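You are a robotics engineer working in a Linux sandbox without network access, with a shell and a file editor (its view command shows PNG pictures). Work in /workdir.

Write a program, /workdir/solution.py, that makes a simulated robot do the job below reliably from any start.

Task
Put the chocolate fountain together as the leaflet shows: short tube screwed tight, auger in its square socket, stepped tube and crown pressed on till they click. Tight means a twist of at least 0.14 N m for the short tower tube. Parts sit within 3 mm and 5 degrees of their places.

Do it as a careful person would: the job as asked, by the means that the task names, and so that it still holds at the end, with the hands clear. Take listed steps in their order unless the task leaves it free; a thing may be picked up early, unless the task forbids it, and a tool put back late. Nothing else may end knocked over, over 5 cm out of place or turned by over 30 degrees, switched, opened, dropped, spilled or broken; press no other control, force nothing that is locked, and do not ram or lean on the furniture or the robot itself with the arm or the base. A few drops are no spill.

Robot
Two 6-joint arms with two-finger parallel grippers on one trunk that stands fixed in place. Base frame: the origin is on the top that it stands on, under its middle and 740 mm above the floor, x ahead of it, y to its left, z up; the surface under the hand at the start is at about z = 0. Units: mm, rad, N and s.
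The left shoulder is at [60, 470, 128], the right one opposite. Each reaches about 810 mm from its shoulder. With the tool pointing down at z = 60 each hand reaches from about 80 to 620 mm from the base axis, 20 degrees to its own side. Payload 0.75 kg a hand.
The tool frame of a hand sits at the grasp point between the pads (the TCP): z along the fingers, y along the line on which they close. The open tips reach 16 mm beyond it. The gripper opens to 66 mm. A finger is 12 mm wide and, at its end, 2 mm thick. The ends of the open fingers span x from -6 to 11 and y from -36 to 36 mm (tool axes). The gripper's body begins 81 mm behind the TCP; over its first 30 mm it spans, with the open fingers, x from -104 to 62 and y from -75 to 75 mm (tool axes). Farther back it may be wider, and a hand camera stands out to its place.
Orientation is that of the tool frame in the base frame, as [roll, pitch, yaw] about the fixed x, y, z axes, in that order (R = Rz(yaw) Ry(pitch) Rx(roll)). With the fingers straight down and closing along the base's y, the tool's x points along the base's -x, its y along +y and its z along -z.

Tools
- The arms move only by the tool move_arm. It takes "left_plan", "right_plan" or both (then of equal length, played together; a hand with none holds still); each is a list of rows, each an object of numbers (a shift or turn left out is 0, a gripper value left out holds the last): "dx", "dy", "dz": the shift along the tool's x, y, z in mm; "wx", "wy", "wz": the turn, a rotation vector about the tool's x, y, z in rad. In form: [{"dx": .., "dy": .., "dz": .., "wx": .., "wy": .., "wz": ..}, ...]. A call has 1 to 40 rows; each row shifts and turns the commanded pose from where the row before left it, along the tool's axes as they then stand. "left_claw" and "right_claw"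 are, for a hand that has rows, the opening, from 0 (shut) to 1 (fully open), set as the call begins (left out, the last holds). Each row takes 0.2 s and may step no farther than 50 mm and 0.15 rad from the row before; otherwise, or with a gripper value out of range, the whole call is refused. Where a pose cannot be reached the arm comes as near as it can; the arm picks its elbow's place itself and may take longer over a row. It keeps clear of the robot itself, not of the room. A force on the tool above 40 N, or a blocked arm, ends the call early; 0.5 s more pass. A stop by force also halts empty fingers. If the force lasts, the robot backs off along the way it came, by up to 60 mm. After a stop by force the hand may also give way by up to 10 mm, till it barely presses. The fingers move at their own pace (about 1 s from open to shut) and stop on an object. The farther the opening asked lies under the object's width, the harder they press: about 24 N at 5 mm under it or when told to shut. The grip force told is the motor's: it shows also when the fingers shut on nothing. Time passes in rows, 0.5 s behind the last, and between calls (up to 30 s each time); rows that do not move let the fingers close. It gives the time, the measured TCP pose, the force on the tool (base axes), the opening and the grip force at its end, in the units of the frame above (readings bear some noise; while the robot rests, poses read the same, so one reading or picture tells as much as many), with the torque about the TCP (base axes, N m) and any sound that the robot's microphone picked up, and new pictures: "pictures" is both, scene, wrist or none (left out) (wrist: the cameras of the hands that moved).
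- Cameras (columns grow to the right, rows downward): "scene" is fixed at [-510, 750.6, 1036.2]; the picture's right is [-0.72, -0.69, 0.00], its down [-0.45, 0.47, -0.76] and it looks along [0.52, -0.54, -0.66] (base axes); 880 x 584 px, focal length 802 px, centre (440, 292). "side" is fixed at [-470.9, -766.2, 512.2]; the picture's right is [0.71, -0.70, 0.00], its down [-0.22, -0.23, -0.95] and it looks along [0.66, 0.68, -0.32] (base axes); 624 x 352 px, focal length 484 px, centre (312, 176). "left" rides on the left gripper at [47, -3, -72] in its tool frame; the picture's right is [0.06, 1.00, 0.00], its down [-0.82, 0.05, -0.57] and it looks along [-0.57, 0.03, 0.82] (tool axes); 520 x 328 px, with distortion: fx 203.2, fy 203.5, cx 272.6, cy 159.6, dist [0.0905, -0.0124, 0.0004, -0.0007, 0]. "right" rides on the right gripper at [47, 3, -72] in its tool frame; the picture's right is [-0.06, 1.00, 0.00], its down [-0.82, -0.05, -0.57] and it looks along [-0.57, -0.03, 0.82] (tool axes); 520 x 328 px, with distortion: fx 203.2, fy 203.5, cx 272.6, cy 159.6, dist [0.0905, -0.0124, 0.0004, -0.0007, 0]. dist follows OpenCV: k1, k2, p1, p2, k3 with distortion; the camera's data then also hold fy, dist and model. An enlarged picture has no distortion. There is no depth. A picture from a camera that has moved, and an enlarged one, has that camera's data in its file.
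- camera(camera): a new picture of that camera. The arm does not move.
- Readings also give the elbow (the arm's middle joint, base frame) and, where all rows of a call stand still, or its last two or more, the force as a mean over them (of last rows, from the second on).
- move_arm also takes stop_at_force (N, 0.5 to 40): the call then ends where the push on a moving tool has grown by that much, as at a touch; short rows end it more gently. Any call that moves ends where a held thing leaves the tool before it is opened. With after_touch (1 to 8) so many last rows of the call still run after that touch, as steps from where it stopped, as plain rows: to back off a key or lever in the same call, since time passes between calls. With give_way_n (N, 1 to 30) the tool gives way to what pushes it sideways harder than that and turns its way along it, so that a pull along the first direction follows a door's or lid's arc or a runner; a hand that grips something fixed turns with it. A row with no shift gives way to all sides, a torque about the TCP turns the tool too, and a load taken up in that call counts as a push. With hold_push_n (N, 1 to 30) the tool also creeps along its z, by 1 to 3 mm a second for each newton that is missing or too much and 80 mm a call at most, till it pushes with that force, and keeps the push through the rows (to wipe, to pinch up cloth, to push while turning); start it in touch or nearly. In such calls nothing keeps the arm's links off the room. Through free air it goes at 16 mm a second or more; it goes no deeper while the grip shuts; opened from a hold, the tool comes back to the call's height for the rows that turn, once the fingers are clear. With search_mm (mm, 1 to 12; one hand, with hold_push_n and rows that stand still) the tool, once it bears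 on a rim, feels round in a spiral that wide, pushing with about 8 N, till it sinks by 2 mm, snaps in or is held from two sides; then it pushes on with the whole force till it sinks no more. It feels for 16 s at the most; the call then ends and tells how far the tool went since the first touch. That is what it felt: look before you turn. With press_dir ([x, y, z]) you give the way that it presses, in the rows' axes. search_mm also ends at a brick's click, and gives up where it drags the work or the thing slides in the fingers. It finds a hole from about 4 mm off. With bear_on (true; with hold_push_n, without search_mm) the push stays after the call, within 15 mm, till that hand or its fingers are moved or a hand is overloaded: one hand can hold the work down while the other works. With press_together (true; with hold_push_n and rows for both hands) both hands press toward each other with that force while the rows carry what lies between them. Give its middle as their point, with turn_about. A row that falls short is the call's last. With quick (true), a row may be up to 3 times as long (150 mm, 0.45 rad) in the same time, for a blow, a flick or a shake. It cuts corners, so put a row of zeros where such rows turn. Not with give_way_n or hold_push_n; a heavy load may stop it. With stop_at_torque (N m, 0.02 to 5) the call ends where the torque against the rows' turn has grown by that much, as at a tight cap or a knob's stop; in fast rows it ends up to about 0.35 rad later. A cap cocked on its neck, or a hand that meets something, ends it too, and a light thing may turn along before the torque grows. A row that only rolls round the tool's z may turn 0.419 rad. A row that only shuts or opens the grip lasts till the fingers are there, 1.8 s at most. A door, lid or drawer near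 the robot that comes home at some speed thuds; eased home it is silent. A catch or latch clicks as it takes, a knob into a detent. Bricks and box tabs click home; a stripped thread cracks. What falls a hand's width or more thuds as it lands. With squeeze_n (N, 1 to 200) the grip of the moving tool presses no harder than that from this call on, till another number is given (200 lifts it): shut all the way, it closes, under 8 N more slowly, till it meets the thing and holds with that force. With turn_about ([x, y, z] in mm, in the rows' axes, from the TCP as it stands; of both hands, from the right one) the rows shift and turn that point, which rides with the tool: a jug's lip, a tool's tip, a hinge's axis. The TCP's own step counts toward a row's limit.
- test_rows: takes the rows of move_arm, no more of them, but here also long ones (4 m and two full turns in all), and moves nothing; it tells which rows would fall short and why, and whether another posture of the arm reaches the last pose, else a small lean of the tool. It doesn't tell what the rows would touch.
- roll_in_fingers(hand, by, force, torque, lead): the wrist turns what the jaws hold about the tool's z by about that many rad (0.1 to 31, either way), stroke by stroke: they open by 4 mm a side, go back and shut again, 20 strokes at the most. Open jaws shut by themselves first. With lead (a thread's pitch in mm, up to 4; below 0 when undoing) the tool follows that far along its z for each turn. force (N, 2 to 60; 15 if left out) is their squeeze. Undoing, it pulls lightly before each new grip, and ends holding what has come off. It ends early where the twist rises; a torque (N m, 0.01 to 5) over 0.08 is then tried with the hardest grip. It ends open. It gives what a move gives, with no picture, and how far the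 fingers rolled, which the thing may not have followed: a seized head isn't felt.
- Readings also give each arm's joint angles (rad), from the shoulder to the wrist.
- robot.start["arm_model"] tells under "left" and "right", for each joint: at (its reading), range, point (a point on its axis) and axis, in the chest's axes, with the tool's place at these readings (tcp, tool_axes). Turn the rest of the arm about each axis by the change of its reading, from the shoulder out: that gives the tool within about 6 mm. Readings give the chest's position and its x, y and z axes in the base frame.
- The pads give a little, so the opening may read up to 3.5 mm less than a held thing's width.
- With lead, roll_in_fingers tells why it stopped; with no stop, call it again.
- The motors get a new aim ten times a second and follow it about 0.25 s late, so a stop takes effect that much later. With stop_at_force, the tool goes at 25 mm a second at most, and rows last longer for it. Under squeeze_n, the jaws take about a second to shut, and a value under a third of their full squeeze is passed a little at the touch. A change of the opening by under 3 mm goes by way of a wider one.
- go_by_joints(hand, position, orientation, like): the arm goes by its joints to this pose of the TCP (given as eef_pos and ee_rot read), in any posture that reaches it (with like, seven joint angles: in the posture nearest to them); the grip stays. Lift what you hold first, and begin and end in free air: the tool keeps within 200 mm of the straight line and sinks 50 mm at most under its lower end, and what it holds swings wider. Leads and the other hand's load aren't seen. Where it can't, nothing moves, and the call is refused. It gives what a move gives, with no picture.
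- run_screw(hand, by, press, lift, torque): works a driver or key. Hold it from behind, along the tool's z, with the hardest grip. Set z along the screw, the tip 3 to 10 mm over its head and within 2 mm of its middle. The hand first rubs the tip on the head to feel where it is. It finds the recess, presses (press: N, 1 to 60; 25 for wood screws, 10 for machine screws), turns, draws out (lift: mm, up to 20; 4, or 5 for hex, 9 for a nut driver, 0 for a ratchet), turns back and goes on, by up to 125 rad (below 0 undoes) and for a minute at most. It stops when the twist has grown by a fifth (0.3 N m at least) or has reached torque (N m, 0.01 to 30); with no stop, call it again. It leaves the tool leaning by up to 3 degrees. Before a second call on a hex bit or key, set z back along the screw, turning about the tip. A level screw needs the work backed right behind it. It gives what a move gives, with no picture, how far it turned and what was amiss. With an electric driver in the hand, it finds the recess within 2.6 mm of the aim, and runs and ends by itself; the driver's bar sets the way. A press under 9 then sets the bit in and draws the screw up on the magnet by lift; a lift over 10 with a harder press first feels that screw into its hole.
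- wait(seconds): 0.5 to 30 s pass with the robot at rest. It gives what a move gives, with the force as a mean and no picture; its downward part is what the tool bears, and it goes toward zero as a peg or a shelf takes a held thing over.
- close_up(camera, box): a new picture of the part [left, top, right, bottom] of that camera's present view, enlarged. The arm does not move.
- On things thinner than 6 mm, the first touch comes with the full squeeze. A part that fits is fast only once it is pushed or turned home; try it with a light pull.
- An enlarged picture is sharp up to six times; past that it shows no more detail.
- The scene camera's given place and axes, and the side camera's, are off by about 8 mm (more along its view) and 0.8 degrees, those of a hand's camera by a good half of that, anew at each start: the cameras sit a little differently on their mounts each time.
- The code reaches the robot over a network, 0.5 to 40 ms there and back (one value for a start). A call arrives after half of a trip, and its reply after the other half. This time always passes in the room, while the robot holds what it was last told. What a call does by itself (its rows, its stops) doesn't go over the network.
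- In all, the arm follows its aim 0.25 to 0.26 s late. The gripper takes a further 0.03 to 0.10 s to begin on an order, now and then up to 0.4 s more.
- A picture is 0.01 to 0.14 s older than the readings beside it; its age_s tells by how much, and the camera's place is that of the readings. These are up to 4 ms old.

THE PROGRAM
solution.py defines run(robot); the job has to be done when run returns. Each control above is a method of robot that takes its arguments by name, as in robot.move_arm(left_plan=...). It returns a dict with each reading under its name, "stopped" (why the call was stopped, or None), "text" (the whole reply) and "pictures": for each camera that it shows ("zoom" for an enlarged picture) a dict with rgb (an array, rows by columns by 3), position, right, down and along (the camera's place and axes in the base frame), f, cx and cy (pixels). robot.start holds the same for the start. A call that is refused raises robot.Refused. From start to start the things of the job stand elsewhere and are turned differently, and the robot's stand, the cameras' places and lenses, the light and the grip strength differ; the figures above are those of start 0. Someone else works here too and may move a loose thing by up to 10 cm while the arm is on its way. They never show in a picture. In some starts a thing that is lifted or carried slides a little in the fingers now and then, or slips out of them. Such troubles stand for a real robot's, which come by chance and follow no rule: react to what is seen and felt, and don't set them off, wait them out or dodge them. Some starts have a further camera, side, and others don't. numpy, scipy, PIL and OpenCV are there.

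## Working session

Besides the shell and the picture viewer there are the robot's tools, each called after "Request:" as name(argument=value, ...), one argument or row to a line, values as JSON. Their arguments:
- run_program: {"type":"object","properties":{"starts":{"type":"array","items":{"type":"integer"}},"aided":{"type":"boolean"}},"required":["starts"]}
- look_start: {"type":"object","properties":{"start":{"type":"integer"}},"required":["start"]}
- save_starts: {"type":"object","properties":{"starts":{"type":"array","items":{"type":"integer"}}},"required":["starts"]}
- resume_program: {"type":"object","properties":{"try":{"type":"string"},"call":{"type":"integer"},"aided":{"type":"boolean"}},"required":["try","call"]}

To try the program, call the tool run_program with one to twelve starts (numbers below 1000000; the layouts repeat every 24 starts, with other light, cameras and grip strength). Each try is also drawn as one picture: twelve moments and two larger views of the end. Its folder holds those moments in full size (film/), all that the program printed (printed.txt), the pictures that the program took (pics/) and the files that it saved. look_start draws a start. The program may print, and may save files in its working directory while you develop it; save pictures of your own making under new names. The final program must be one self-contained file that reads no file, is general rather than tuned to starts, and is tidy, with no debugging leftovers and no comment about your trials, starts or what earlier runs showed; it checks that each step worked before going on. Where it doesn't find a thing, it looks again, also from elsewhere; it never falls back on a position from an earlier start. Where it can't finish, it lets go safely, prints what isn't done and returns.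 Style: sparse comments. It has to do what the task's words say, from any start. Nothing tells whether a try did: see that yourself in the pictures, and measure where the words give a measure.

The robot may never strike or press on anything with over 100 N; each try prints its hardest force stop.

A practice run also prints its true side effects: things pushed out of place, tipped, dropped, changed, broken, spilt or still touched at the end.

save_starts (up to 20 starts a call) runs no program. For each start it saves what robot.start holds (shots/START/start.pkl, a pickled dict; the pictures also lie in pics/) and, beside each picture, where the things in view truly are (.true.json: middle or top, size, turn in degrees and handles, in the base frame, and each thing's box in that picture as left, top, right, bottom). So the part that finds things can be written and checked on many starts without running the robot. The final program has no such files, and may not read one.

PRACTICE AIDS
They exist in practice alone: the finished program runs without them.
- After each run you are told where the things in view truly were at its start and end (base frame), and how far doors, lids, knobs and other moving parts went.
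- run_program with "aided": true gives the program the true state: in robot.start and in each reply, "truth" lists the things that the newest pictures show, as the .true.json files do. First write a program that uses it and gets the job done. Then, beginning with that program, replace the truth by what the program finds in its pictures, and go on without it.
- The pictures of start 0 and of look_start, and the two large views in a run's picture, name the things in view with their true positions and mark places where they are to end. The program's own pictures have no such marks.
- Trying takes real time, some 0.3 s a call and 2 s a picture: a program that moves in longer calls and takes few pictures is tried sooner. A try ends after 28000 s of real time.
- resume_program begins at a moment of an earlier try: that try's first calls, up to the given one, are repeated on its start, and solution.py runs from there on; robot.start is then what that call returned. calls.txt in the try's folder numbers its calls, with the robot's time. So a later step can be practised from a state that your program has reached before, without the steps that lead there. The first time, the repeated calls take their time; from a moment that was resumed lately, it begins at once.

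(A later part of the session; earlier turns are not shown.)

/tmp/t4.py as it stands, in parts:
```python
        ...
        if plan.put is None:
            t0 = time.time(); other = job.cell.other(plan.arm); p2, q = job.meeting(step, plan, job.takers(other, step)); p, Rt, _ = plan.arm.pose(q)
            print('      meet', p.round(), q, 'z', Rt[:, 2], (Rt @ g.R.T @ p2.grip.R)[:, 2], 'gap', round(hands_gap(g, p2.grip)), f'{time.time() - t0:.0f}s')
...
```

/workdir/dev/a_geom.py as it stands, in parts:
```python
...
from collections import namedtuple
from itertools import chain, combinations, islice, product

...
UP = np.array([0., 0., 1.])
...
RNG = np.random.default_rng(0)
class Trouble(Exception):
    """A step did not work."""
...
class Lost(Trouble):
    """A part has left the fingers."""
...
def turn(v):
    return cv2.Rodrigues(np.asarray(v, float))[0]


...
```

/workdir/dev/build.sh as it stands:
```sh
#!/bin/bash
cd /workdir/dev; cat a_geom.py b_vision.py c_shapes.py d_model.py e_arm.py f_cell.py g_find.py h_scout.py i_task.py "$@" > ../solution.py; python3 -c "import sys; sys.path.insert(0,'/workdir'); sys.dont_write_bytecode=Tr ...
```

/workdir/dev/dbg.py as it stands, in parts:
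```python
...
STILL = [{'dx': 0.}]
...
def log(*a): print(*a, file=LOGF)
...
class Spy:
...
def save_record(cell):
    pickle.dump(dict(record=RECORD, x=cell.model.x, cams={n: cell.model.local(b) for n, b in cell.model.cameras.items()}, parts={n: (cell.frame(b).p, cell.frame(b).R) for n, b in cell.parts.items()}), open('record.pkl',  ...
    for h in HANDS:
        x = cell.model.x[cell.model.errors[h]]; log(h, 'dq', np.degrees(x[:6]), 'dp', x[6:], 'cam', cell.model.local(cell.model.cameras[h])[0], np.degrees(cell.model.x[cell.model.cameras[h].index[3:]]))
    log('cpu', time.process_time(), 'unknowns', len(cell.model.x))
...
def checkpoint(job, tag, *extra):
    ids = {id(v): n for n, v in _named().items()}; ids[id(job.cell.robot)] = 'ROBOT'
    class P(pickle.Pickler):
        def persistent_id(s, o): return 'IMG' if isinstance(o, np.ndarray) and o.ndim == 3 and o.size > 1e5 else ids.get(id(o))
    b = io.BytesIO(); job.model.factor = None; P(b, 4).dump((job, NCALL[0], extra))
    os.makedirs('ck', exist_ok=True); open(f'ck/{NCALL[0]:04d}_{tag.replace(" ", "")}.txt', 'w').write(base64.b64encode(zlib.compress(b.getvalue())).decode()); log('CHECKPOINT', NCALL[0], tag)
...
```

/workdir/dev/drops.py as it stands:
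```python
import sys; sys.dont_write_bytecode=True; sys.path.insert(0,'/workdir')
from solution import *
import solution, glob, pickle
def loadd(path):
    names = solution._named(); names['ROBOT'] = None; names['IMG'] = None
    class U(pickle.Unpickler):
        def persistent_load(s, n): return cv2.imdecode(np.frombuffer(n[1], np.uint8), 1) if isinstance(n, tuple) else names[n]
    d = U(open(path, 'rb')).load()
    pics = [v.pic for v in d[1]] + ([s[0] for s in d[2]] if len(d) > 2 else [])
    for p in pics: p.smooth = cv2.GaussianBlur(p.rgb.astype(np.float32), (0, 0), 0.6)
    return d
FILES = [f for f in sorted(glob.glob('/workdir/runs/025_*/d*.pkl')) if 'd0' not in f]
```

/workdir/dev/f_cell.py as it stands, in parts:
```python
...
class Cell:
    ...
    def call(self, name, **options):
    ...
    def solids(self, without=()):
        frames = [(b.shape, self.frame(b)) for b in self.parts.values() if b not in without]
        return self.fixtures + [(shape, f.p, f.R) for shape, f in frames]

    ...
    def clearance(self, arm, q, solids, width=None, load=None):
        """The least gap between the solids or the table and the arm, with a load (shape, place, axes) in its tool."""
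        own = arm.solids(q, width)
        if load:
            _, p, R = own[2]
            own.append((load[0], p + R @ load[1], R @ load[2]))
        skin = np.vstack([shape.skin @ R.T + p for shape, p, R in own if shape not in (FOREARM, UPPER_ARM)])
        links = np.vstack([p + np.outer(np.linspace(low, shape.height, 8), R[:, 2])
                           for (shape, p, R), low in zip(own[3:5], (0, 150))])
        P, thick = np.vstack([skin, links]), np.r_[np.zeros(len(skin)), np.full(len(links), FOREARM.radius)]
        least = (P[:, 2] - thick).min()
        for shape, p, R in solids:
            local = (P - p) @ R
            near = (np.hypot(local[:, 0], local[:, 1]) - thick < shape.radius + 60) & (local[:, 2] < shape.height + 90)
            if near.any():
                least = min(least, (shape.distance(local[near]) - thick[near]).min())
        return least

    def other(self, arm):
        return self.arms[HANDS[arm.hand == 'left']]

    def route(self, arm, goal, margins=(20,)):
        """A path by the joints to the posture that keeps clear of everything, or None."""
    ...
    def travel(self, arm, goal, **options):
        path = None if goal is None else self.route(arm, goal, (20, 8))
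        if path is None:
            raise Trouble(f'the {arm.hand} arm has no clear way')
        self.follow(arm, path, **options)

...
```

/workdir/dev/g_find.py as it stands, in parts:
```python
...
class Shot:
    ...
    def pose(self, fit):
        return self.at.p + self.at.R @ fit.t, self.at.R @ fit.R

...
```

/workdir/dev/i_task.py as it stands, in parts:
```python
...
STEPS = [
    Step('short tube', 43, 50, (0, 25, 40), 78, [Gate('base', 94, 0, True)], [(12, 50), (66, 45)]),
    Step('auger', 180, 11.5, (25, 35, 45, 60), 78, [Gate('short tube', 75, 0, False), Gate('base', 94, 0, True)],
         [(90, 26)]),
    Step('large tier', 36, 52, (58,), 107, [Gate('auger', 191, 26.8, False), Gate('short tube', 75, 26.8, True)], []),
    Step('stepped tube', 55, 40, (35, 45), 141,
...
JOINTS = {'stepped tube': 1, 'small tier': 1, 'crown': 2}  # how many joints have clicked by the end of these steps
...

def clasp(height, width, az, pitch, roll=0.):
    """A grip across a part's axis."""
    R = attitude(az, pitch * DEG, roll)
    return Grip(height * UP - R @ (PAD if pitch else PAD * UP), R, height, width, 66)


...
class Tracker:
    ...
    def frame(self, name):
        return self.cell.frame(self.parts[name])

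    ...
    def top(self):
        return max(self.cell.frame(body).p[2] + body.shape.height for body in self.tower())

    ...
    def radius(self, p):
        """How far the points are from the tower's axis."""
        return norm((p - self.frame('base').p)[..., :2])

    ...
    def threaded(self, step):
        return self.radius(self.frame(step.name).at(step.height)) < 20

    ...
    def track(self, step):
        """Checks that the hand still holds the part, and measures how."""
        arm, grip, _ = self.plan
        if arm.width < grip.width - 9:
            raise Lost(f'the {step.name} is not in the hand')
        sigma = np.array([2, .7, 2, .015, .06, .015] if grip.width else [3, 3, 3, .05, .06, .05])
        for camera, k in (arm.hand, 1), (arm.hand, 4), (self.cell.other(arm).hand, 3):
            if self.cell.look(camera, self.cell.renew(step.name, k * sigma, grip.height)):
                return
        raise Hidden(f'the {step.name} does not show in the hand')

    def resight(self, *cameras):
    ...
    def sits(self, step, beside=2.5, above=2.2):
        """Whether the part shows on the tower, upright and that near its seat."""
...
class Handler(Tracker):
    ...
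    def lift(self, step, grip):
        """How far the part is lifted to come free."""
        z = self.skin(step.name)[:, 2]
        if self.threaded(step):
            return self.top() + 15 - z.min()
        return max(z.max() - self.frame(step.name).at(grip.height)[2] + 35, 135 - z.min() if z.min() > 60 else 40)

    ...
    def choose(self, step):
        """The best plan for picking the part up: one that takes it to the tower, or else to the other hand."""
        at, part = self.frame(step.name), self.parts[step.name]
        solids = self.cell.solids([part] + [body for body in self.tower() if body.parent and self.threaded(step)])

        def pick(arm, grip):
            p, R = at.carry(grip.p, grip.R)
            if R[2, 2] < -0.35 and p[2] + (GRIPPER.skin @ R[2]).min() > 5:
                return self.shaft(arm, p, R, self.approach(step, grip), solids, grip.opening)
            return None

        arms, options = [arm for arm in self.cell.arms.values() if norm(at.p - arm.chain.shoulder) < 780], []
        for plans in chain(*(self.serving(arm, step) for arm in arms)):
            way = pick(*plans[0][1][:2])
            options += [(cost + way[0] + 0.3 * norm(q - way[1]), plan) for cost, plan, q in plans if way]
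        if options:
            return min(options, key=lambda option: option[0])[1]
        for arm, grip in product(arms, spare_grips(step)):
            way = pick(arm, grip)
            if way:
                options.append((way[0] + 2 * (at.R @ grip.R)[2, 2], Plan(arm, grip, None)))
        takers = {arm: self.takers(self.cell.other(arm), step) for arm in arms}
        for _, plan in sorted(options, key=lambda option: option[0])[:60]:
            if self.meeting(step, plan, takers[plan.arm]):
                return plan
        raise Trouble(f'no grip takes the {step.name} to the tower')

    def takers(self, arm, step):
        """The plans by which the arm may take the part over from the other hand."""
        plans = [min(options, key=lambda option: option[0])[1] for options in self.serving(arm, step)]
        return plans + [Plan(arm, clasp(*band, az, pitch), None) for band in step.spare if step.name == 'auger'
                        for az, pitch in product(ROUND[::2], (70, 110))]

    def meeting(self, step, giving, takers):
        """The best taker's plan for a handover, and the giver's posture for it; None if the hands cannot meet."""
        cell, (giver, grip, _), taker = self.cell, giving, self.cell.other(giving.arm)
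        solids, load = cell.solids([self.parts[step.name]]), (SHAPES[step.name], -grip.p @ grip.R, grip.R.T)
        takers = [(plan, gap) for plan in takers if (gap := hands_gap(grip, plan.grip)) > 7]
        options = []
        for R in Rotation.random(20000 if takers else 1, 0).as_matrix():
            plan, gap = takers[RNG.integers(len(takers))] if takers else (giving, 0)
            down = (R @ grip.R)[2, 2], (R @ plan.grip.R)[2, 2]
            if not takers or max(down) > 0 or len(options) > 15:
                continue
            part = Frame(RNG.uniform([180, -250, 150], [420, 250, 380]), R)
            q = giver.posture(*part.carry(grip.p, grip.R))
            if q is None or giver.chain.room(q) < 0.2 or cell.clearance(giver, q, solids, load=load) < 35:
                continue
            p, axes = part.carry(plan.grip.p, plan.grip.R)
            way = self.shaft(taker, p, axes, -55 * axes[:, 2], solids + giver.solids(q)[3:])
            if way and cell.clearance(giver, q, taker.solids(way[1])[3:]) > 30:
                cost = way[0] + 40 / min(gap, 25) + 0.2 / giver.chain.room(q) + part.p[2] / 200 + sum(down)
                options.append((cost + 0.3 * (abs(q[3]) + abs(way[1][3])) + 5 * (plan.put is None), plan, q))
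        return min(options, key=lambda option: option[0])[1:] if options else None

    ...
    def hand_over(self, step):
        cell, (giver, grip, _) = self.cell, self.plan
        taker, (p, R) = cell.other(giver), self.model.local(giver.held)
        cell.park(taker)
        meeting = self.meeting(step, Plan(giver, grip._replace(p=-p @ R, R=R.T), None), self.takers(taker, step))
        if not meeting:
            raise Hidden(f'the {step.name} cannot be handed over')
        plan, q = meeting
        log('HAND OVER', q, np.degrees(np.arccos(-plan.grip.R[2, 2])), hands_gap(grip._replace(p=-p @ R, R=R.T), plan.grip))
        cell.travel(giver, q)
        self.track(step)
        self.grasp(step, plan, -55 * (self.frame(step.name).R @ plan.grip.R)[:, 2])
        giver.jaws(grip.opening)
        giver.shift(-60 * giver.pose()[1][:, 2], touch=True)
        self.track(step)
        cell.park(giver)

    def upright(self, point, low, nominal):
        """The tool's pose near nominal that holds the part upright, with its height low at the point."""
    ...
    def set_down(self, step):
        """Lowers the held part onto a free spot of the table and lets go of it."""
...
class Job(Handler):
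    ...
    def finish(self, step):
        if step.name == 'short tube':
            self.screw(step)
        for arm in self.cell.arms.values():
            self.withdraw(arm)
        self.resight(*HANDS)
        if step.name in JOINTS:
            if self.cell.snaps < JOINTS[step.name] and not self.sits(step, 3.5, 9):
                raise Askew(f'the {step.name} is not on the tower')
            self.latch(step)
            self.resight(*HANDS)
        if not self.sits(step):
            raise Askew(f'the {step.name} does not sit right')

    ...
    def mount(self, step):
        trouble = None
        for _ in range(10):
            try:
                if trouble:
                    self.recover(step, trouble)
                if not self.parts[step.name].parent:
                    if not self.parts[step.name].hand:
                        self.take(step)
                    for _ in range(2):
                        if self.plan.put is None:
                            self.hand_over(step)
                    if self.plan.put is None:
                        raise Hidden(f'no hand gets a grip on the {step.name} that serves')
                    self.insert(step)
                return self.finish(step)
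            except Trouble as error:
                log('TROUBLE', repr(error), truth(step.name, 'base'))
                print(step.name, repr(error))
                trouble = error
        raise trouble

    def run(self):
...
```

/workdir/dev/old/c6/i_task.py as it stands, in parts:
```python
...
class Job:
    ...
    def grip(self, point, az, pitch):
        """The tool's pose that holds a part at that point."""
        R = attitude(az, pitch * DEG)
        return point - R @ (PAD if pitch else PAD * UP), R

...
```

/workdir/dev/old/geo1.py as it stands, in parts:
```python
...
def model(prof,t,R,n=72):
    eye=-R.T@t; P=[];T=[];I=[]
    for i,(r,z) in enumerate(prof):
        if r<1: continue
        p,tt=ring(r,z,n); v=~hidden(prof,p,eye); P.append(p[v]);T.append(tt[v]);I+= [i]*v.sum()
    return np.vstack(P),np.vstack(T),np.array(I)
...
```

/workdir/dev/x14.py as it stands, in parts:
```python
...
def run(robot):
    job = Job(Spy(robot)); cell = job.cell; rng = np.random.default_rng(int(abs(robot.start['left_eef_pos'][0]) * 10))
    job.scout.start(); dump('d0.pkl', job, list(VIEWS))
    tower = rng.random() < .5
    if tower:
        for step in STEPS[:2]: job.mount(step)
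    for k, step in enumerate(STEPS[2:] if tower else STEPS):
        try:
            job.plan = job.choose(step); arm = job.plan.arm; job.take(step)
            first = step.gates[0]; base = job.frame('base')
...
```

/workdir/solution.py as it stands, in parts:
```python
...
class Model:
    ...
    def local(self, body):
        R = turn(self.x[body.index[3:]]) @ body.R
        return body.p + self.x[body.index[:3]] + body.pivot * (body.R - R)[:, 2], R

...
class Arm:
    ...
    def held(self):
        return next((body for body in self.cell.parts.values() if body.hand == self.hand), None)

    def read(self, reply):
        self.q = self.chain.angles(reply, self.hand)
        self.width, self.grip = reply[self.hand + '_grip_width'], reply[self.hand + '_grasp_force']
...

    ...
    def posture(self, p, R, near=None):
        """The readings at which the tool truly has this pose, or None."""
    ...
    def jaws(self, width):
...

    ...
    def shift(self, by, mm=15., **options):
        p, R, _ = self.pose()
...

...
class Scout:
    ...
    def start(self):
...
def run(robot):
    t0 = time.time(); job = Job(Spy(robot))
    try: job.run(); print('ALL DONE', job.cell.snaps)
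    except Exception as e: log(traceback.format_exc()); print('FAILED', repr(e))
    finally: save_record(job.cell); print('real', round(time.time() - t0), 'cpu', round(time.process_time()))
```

```bash
cd /workdir/dev; sed -i "s/names\['IMG'\] = None/names['IMG'] = None; names['Plan'] = namedtuple('Plan', 'a b c d')/" drops.py
export OMP_NUM_THREADS=1 OPENBLAS_NUM_THREADS=1; (timeout 560 python3 /tmp/t4.py 0 1 3 4 5 6 8 9 10 > /tmp/o1.txt 2>&1 &); timeout 560 python3 /tmp/t4.py 11 12 13 14 17 18 21 22 25; cat /tmp/o1.txt
```

```text
11 middle tier 13 right h 32 pitch 40  direct z [ 0.72  0.12 -0.68] 3s low 118.0
12 small tier 0 right h 28 pitch 35  direct z [-0.25  0.52 -0.82] 3s low -1.0
13 auger 90 right h 90 pitch 90  via z [ 0.01 -0.02 -1.  ] 14s low -0.0
      meet [178.  88. 304.] [ 1.2   0.29  1.18  0.62  0.96 -1.63] z [-0.25  0.75 -0.61] [ 0.33 -0.5  -0.8 ] gap 30 7s
14 stepped tube 94 left h 23 pitch 90 flip via z [ 0.35 -0.05 -0.93] 27s low -1.0
      meet [191. 104. 206.] [0.73 0.07 2.03 1.25 1.38 0.92] z [-0.62 -0.71 -0.34] [ 0.81  0.27 -0.52] gap 10 5s
17 short tube 90 right h 12 pitch 150  via z [-0.47  0.74 -0.48] 16s low -0.0
      meet [278.  99. 241.] [ 1.02  0.39  1.53  1.65  0.65 -1.48] z [-0.09  0.97 -0.21] [ 0.25 -0.59 -0.76] gap 21 3s
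18 large tier 59 left h 36 pitch 58  direct z [ 0.21 -0.02 -0.98] 1s low -2.0
21 large tier 27 right h 36 pitch 58  direct z [ 0.82  0.19 -0.54] 1s low 91.0
22 stepped tube 94 left h 23 pitch 90  via z [-0.07 -0.07 -1.  ] 16s low 1.0
      meet [238.  93. 200.] [ 0.98  0.21  1.42  0.28  1.58 -0.99] z [-0.28 -0.16 -0.95] [ 0.73  0.53 -0.43] gap 11 4s
25 crown 75 Trouble('no grip takes the crown to the tower') 9s
0 large tier 180 left h 0 pitch 137  via z [-0.27 -0.63 -0.73] 12s low 1.0
      meet [ 206. -112.  290.] [ 1.45  0.31  1.22 -0.48  0.71 -2.07] z [ 0.38 -0.7  -0.6 ] [-0.38  0.66 -0.64] gap 21 6s
1 stepped tube 0 left h 55 pitch 45  direct z [-0.05 -0.71 -0.71] 2s low 77.0
3 small tier 22 right h 28 pitch 35  direct z [-0.18  0.15 -0.97] 3s low 77.0
4 short tube 90 right h 43 pitch 90  via z [ 0.05 -0.12 -0.99] 15s low -1.0
      meet [262. -75. 233.] [ 1.16  0.04  1.54 -0.11  1.2   0.24] z [ 0.27  0.24 -0.93] [-0.52 -0.78 -0.35] gap 8 4s
5 auger 90 Trouble('no grip takes the auger to the tower') 8s
6 large tier 8 left h 36 pitch 58  direct z [ 0.84 -0.03 -0.54] 1s low 94.0
8 small tier 20 right h 28 pitch 25  direct z [ 0.2   0.12 -0.97] 3s low 78.0
9 large tier 171 left h 0 pitch 129  via z [-0.55 -0.34 -0.77] 13s low -7.0
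      meet [380. 153. 176.] [ 0.35  0.42  1.62  1.21  1.55 -2.54] z [-0.49 -0.81 -0.33] [ 0.65  0.18 -0.73] gap 31 6s
10 stepped tube 94 left h 23 pitch 105  via z [ 0.12 -0.19 -0.98] 16s low -2.0
      meet [234. 124. 232.] [ 1.05 -0.37  2.14  0.21  0.55 -0.15] z [ 0.27 -0.67 -0.69] [ 0.09  0.59 -0.8 ] gap 15 6s
```

```bash
cd /workdir/dev; cat > /tmp/sub.py <<'E'
import os; os.chdir('/workdir/dev')
def sub(f, a, b, n=1):
    s = open(f).read(); assert s.count(a) >= 1, (f, a); open(f, 'w').write(s.replace(a, b) if n == 0 else s.replace(a, b, n))
E
python3 - <<'E'
exec(open('/tmp/sub.py').read())
f = 'i_task.py'
sub('f_cell.py', "least = (P[:, 2] - thick).min()", "least = (P[:, 2] - thick).min() + 4")
sub(f, '''        takers = {arm: self.takers(self.cell.other(arm), step) for arm in arms}
        for _, plan in sorted(options, key=lambda option: option[0])[:60]:
            if self.meeting(step, plan, takers[plan.arm]):
                return plan
        raise Trouble(f'no grip takes the {step.name} to the tower')
''', '''        takers = {arm: self.takers(self.cell.other(arm), step) for arm in arms}
        options = ((cost + meeting[0], plan) for cost, plan in sorted(options, key=cheapest)[:60]
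                   if (meeting := self.meeting(step, plan, takers[plan.arm])))
        options = list(islice(options, 6))
        if not options:
            raise Trouble(f'no grip takes the {step.name} to the tower')
        return min(options, key=cheapest)[1]
''')
sub(f, "key=lambda option: option[0]", "key=cheapest", 0)
sub('g_find.py', "key=lambda option: option[0]", "key=cheapest", 0) if "key=lambda option" in open('g_find.py').read() else 0
sub(f, "def clasp(", "def cheapest(option):\n    return option[0]\n\n\ndef clasp(")
sub(f, "return min(options, key=cheapest)[1:] if options else None", "return min(options, key=cheapest, default=None)")
sub(f, '''"""The best taker's plan for a handover, and the giver's posture for it; None if the hands cannot meet."""''', '''"""The best handover: its cost, the taker's plan and the giver's posture; None if the hands cannot meet."""''')
sub(f, '''        for R in Rotation.random(20000 if takers else 1, 0).as_matrix():
            plan, gap = takers[RNG.integers(len(takers))] if takers else (giving, 0)
''', '''        for R, (plan, gap) in zip(Rotation.from_quat(RNG.normal(size=(8000, 4))).as_matrix(), cycle(takers)):
''')
sub(f, "if not takers or max(down) > 0 or len(options) > 15:", "if max(down) > 0 or len(options) > 15:")
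sub('a_geom.py', "combinations, islice", "combinations, cycle, islice")
sub(f, "        plan, q = meeting\n", "        _, plan, q = meeting\n")
sub(f, '''        if self.threaded(step):
            arm.slide''', '''        if self.threaded(step) and plan.put is not None:
            arm.slide''')
sub(f, '''            arm, grip, _ = self.plan
            if isinstance(trouble, Lost) or isinstance(trouble, Hidden) and arm.width < 0.5 + grip.width / 2:
                del self.parts[name]
                arm.jaws(66)
            elif self.radius(self.last_seen) < 30:
                arm.shift(UP * max(self.top() + 15 - self.last_seen[2], 1), touch=True)
            if arm.held and isinstance(trouble, Hidden):
                self.last_seen = self.set_down(step)
''', '''            (arm, grip, _), at_tower = self.plan, self.radius(self.last_seen) < 30
            if isinstance(trouble, Lost) and (at_tower or arm.width < 2):
                del self.parts[name]
                arm.jaws(66)
                if not at_tower and arm.pose()[0][2] < 200:
                    arm.shift(70 * UP, touch=True)
            elif at_tower:
                arm.shift(UP * max(self.top() + 15 - self.last_seen[2], 1), touch=True)
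            if arm.held and isinstance(trouble, (Lost, Hidden)):
                self.last_seen = self.set_down(step)
''')
sub(f, '''        trouble = None
        for _ in range(10):
            try:
                if trouble:
                    self.recover(step, trouble)
''', '''        troubles = []
        while len(troubles) < 12 and all(sum(str(a) == str(b) for b in troubles) < 3 for a in troubles):
            try:
                if troubles:
                    self.recover(step, troubles[-1])
''')
sub(f, '''                trouble = error
        raise trouble
''', '''                troubles.append(error)
        raise troubles[-1]
''')
sub(f, '''        if step.name in JOINTS:
            if self.cell.snaps < JOINTS[step.name] and not self.sits(step, 3.5, 9):
''', '''        if self.cell.snaps < JOINTS.get(step.name, -9):
            if not self.sits(step, 3.5, 9):
''')
s = open('/tmp/t4.py').read().replace("p2, q = job.meeting", "_, p2, q = job.meeting"); open('/tmp/t4.py', 'w').write(s)
E
cat > x15.py <<'E'


# forced drops
_mount = Job.mount
def mount(self, step):
    self.cell.arms['left'].call(STILL); checkpoint(self, 'before ' + step.name); _mount(self, step)
Job.mount = mount
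_recover = Job.recover
def recover(self, step, trouble):
    self.cell.arms['left'].call(STILL); checkpoint(self, 'recover ' + step.name, STEPS.index(step), type(trouble).__name__, trouble.args); _recover(self, step, trouble)
Job.recover = recover
_take = Job.take
def take(self, step):
    self.cell.arms['left'].call(STILL); checkpoint(self, 'take ' + step.name, STEPS.index(step)); _take(self, step)
Job.take = take
_insert = Job.insert; DROPS = set()
def insert(self, step):
    if step.name in DROPS:
        DROPS.remove(step.name); cell, arm, base = self.cell, self.plan.arm, self.frame('base'); home = self.frame(step.name).p
        for _ in range(20):
            at = base.p + (home - base.p) * rng.uniform(.35, 1.1) + rng.normal(size=3) * [20, 20, 0]
            at[2] = max(rng.uniform(70, 200), self.top() + 15 if self.radius(at) < 150 else 0)
            p, R = self.upright(at, 0, self.plan.put); q = arm.posture(p, turn(rng.normal(size=3) * .45) @ R)
            if q is not None and cell.route(arm, q) and cell.clearance(arm, q, cell.solids([arm.held]), load=(arm.held.shape, *self.model.local(arm.held))) > 15: break
        cell.travel(arm, q); arm.shift(rng.normal(size=3) * [15, 15, 0] + 20 * UP, claw=66, touch=True); arm.call(STILL * 5); arm.width = 0
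        raise Lost('forced')
    _insert(self, step)
Job.insert = insert
def run(robot):
    global rng
    t0 = time.time(); job = Job(Spy(robot)); rng = np.random.default_rng(int(abs(robot.start['left_eef_pos'][0]) * 10) + SEED)
    DROPS.update(STEPS[i].name for i in rng.choice(7, 3, replace=False, p=[.17, .17, .17, .17, .1, .08, .14])); print(DROPS)
    try: job.run(); print('ALL DONE', job.cell.snaps)
    except Exception as e: log(traceback.format_exc()); print('FAILED', repr(e))
    finally: save_record(job.cell); print('real', round(time.time() - t0), 'cpu', round(time.process_time()))
SEED = 1
E
./build.sh dbg.py x15.py; export OMP_NUM_THREADS=1 OPENBLAS_NUM_THREADS=1; (timeout 560 python3 /tmp/t4.py 4 5 > /tmp/o1.txt 2>&1 &); timeout 560 python3 /tmp/t4.py 13 14; sleep 10; cat /tmp/o1.txt; python3 -m pyflakes ../solution.py 2>&1 | head
```

```text
13 auger 90 right h 90 pitch 120 flip via z [ 0.37  0.33 -0.87] 31s low -0.0
      meet [227. -16. 270.] [0.91 0.06 1.73 1.13 0.98 2.3 ] z [-0.34  0.83 -0.45] [ 0.32 -0.56 -0.76] gap 60 6s
14 stepped tube 94 left h 23 pitch 90 flip via z [ 0.35 -0.05 -0.93] 39s low -1.0
      meet [193. -64. 202.] [0.97 0.67 1.19 1.35 1.53 0.68] z [-0.82 -0.54 -0.19] [ 0.17  0.04 -0.99] gap 12 4s
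4 short tube 90 right h 12 pitch 90  via z [-0.03  0.13 -0.99] 34s low -1.0
      meet [323. -79. 297.] [ 1.21  0.36  0.95 -0.54  1.76 -0.13] z [ 0.52 -0.18 -0.83] [-0.34 -0.94 -0.01] gap 16 3s
5 auger 90 right h 90 pitch 90 flip via z [ 0.06  0.1  -0.99] 37s low -3.0
      meet [427. -92. 270.] [0.52 0.43 1.02 0.85 1.51 2.14] z [-0.25  0.68 -0.69] [ 0.61 -0.47 -0.63] gap 41 6s
python3.13: No module named pyflakes
```

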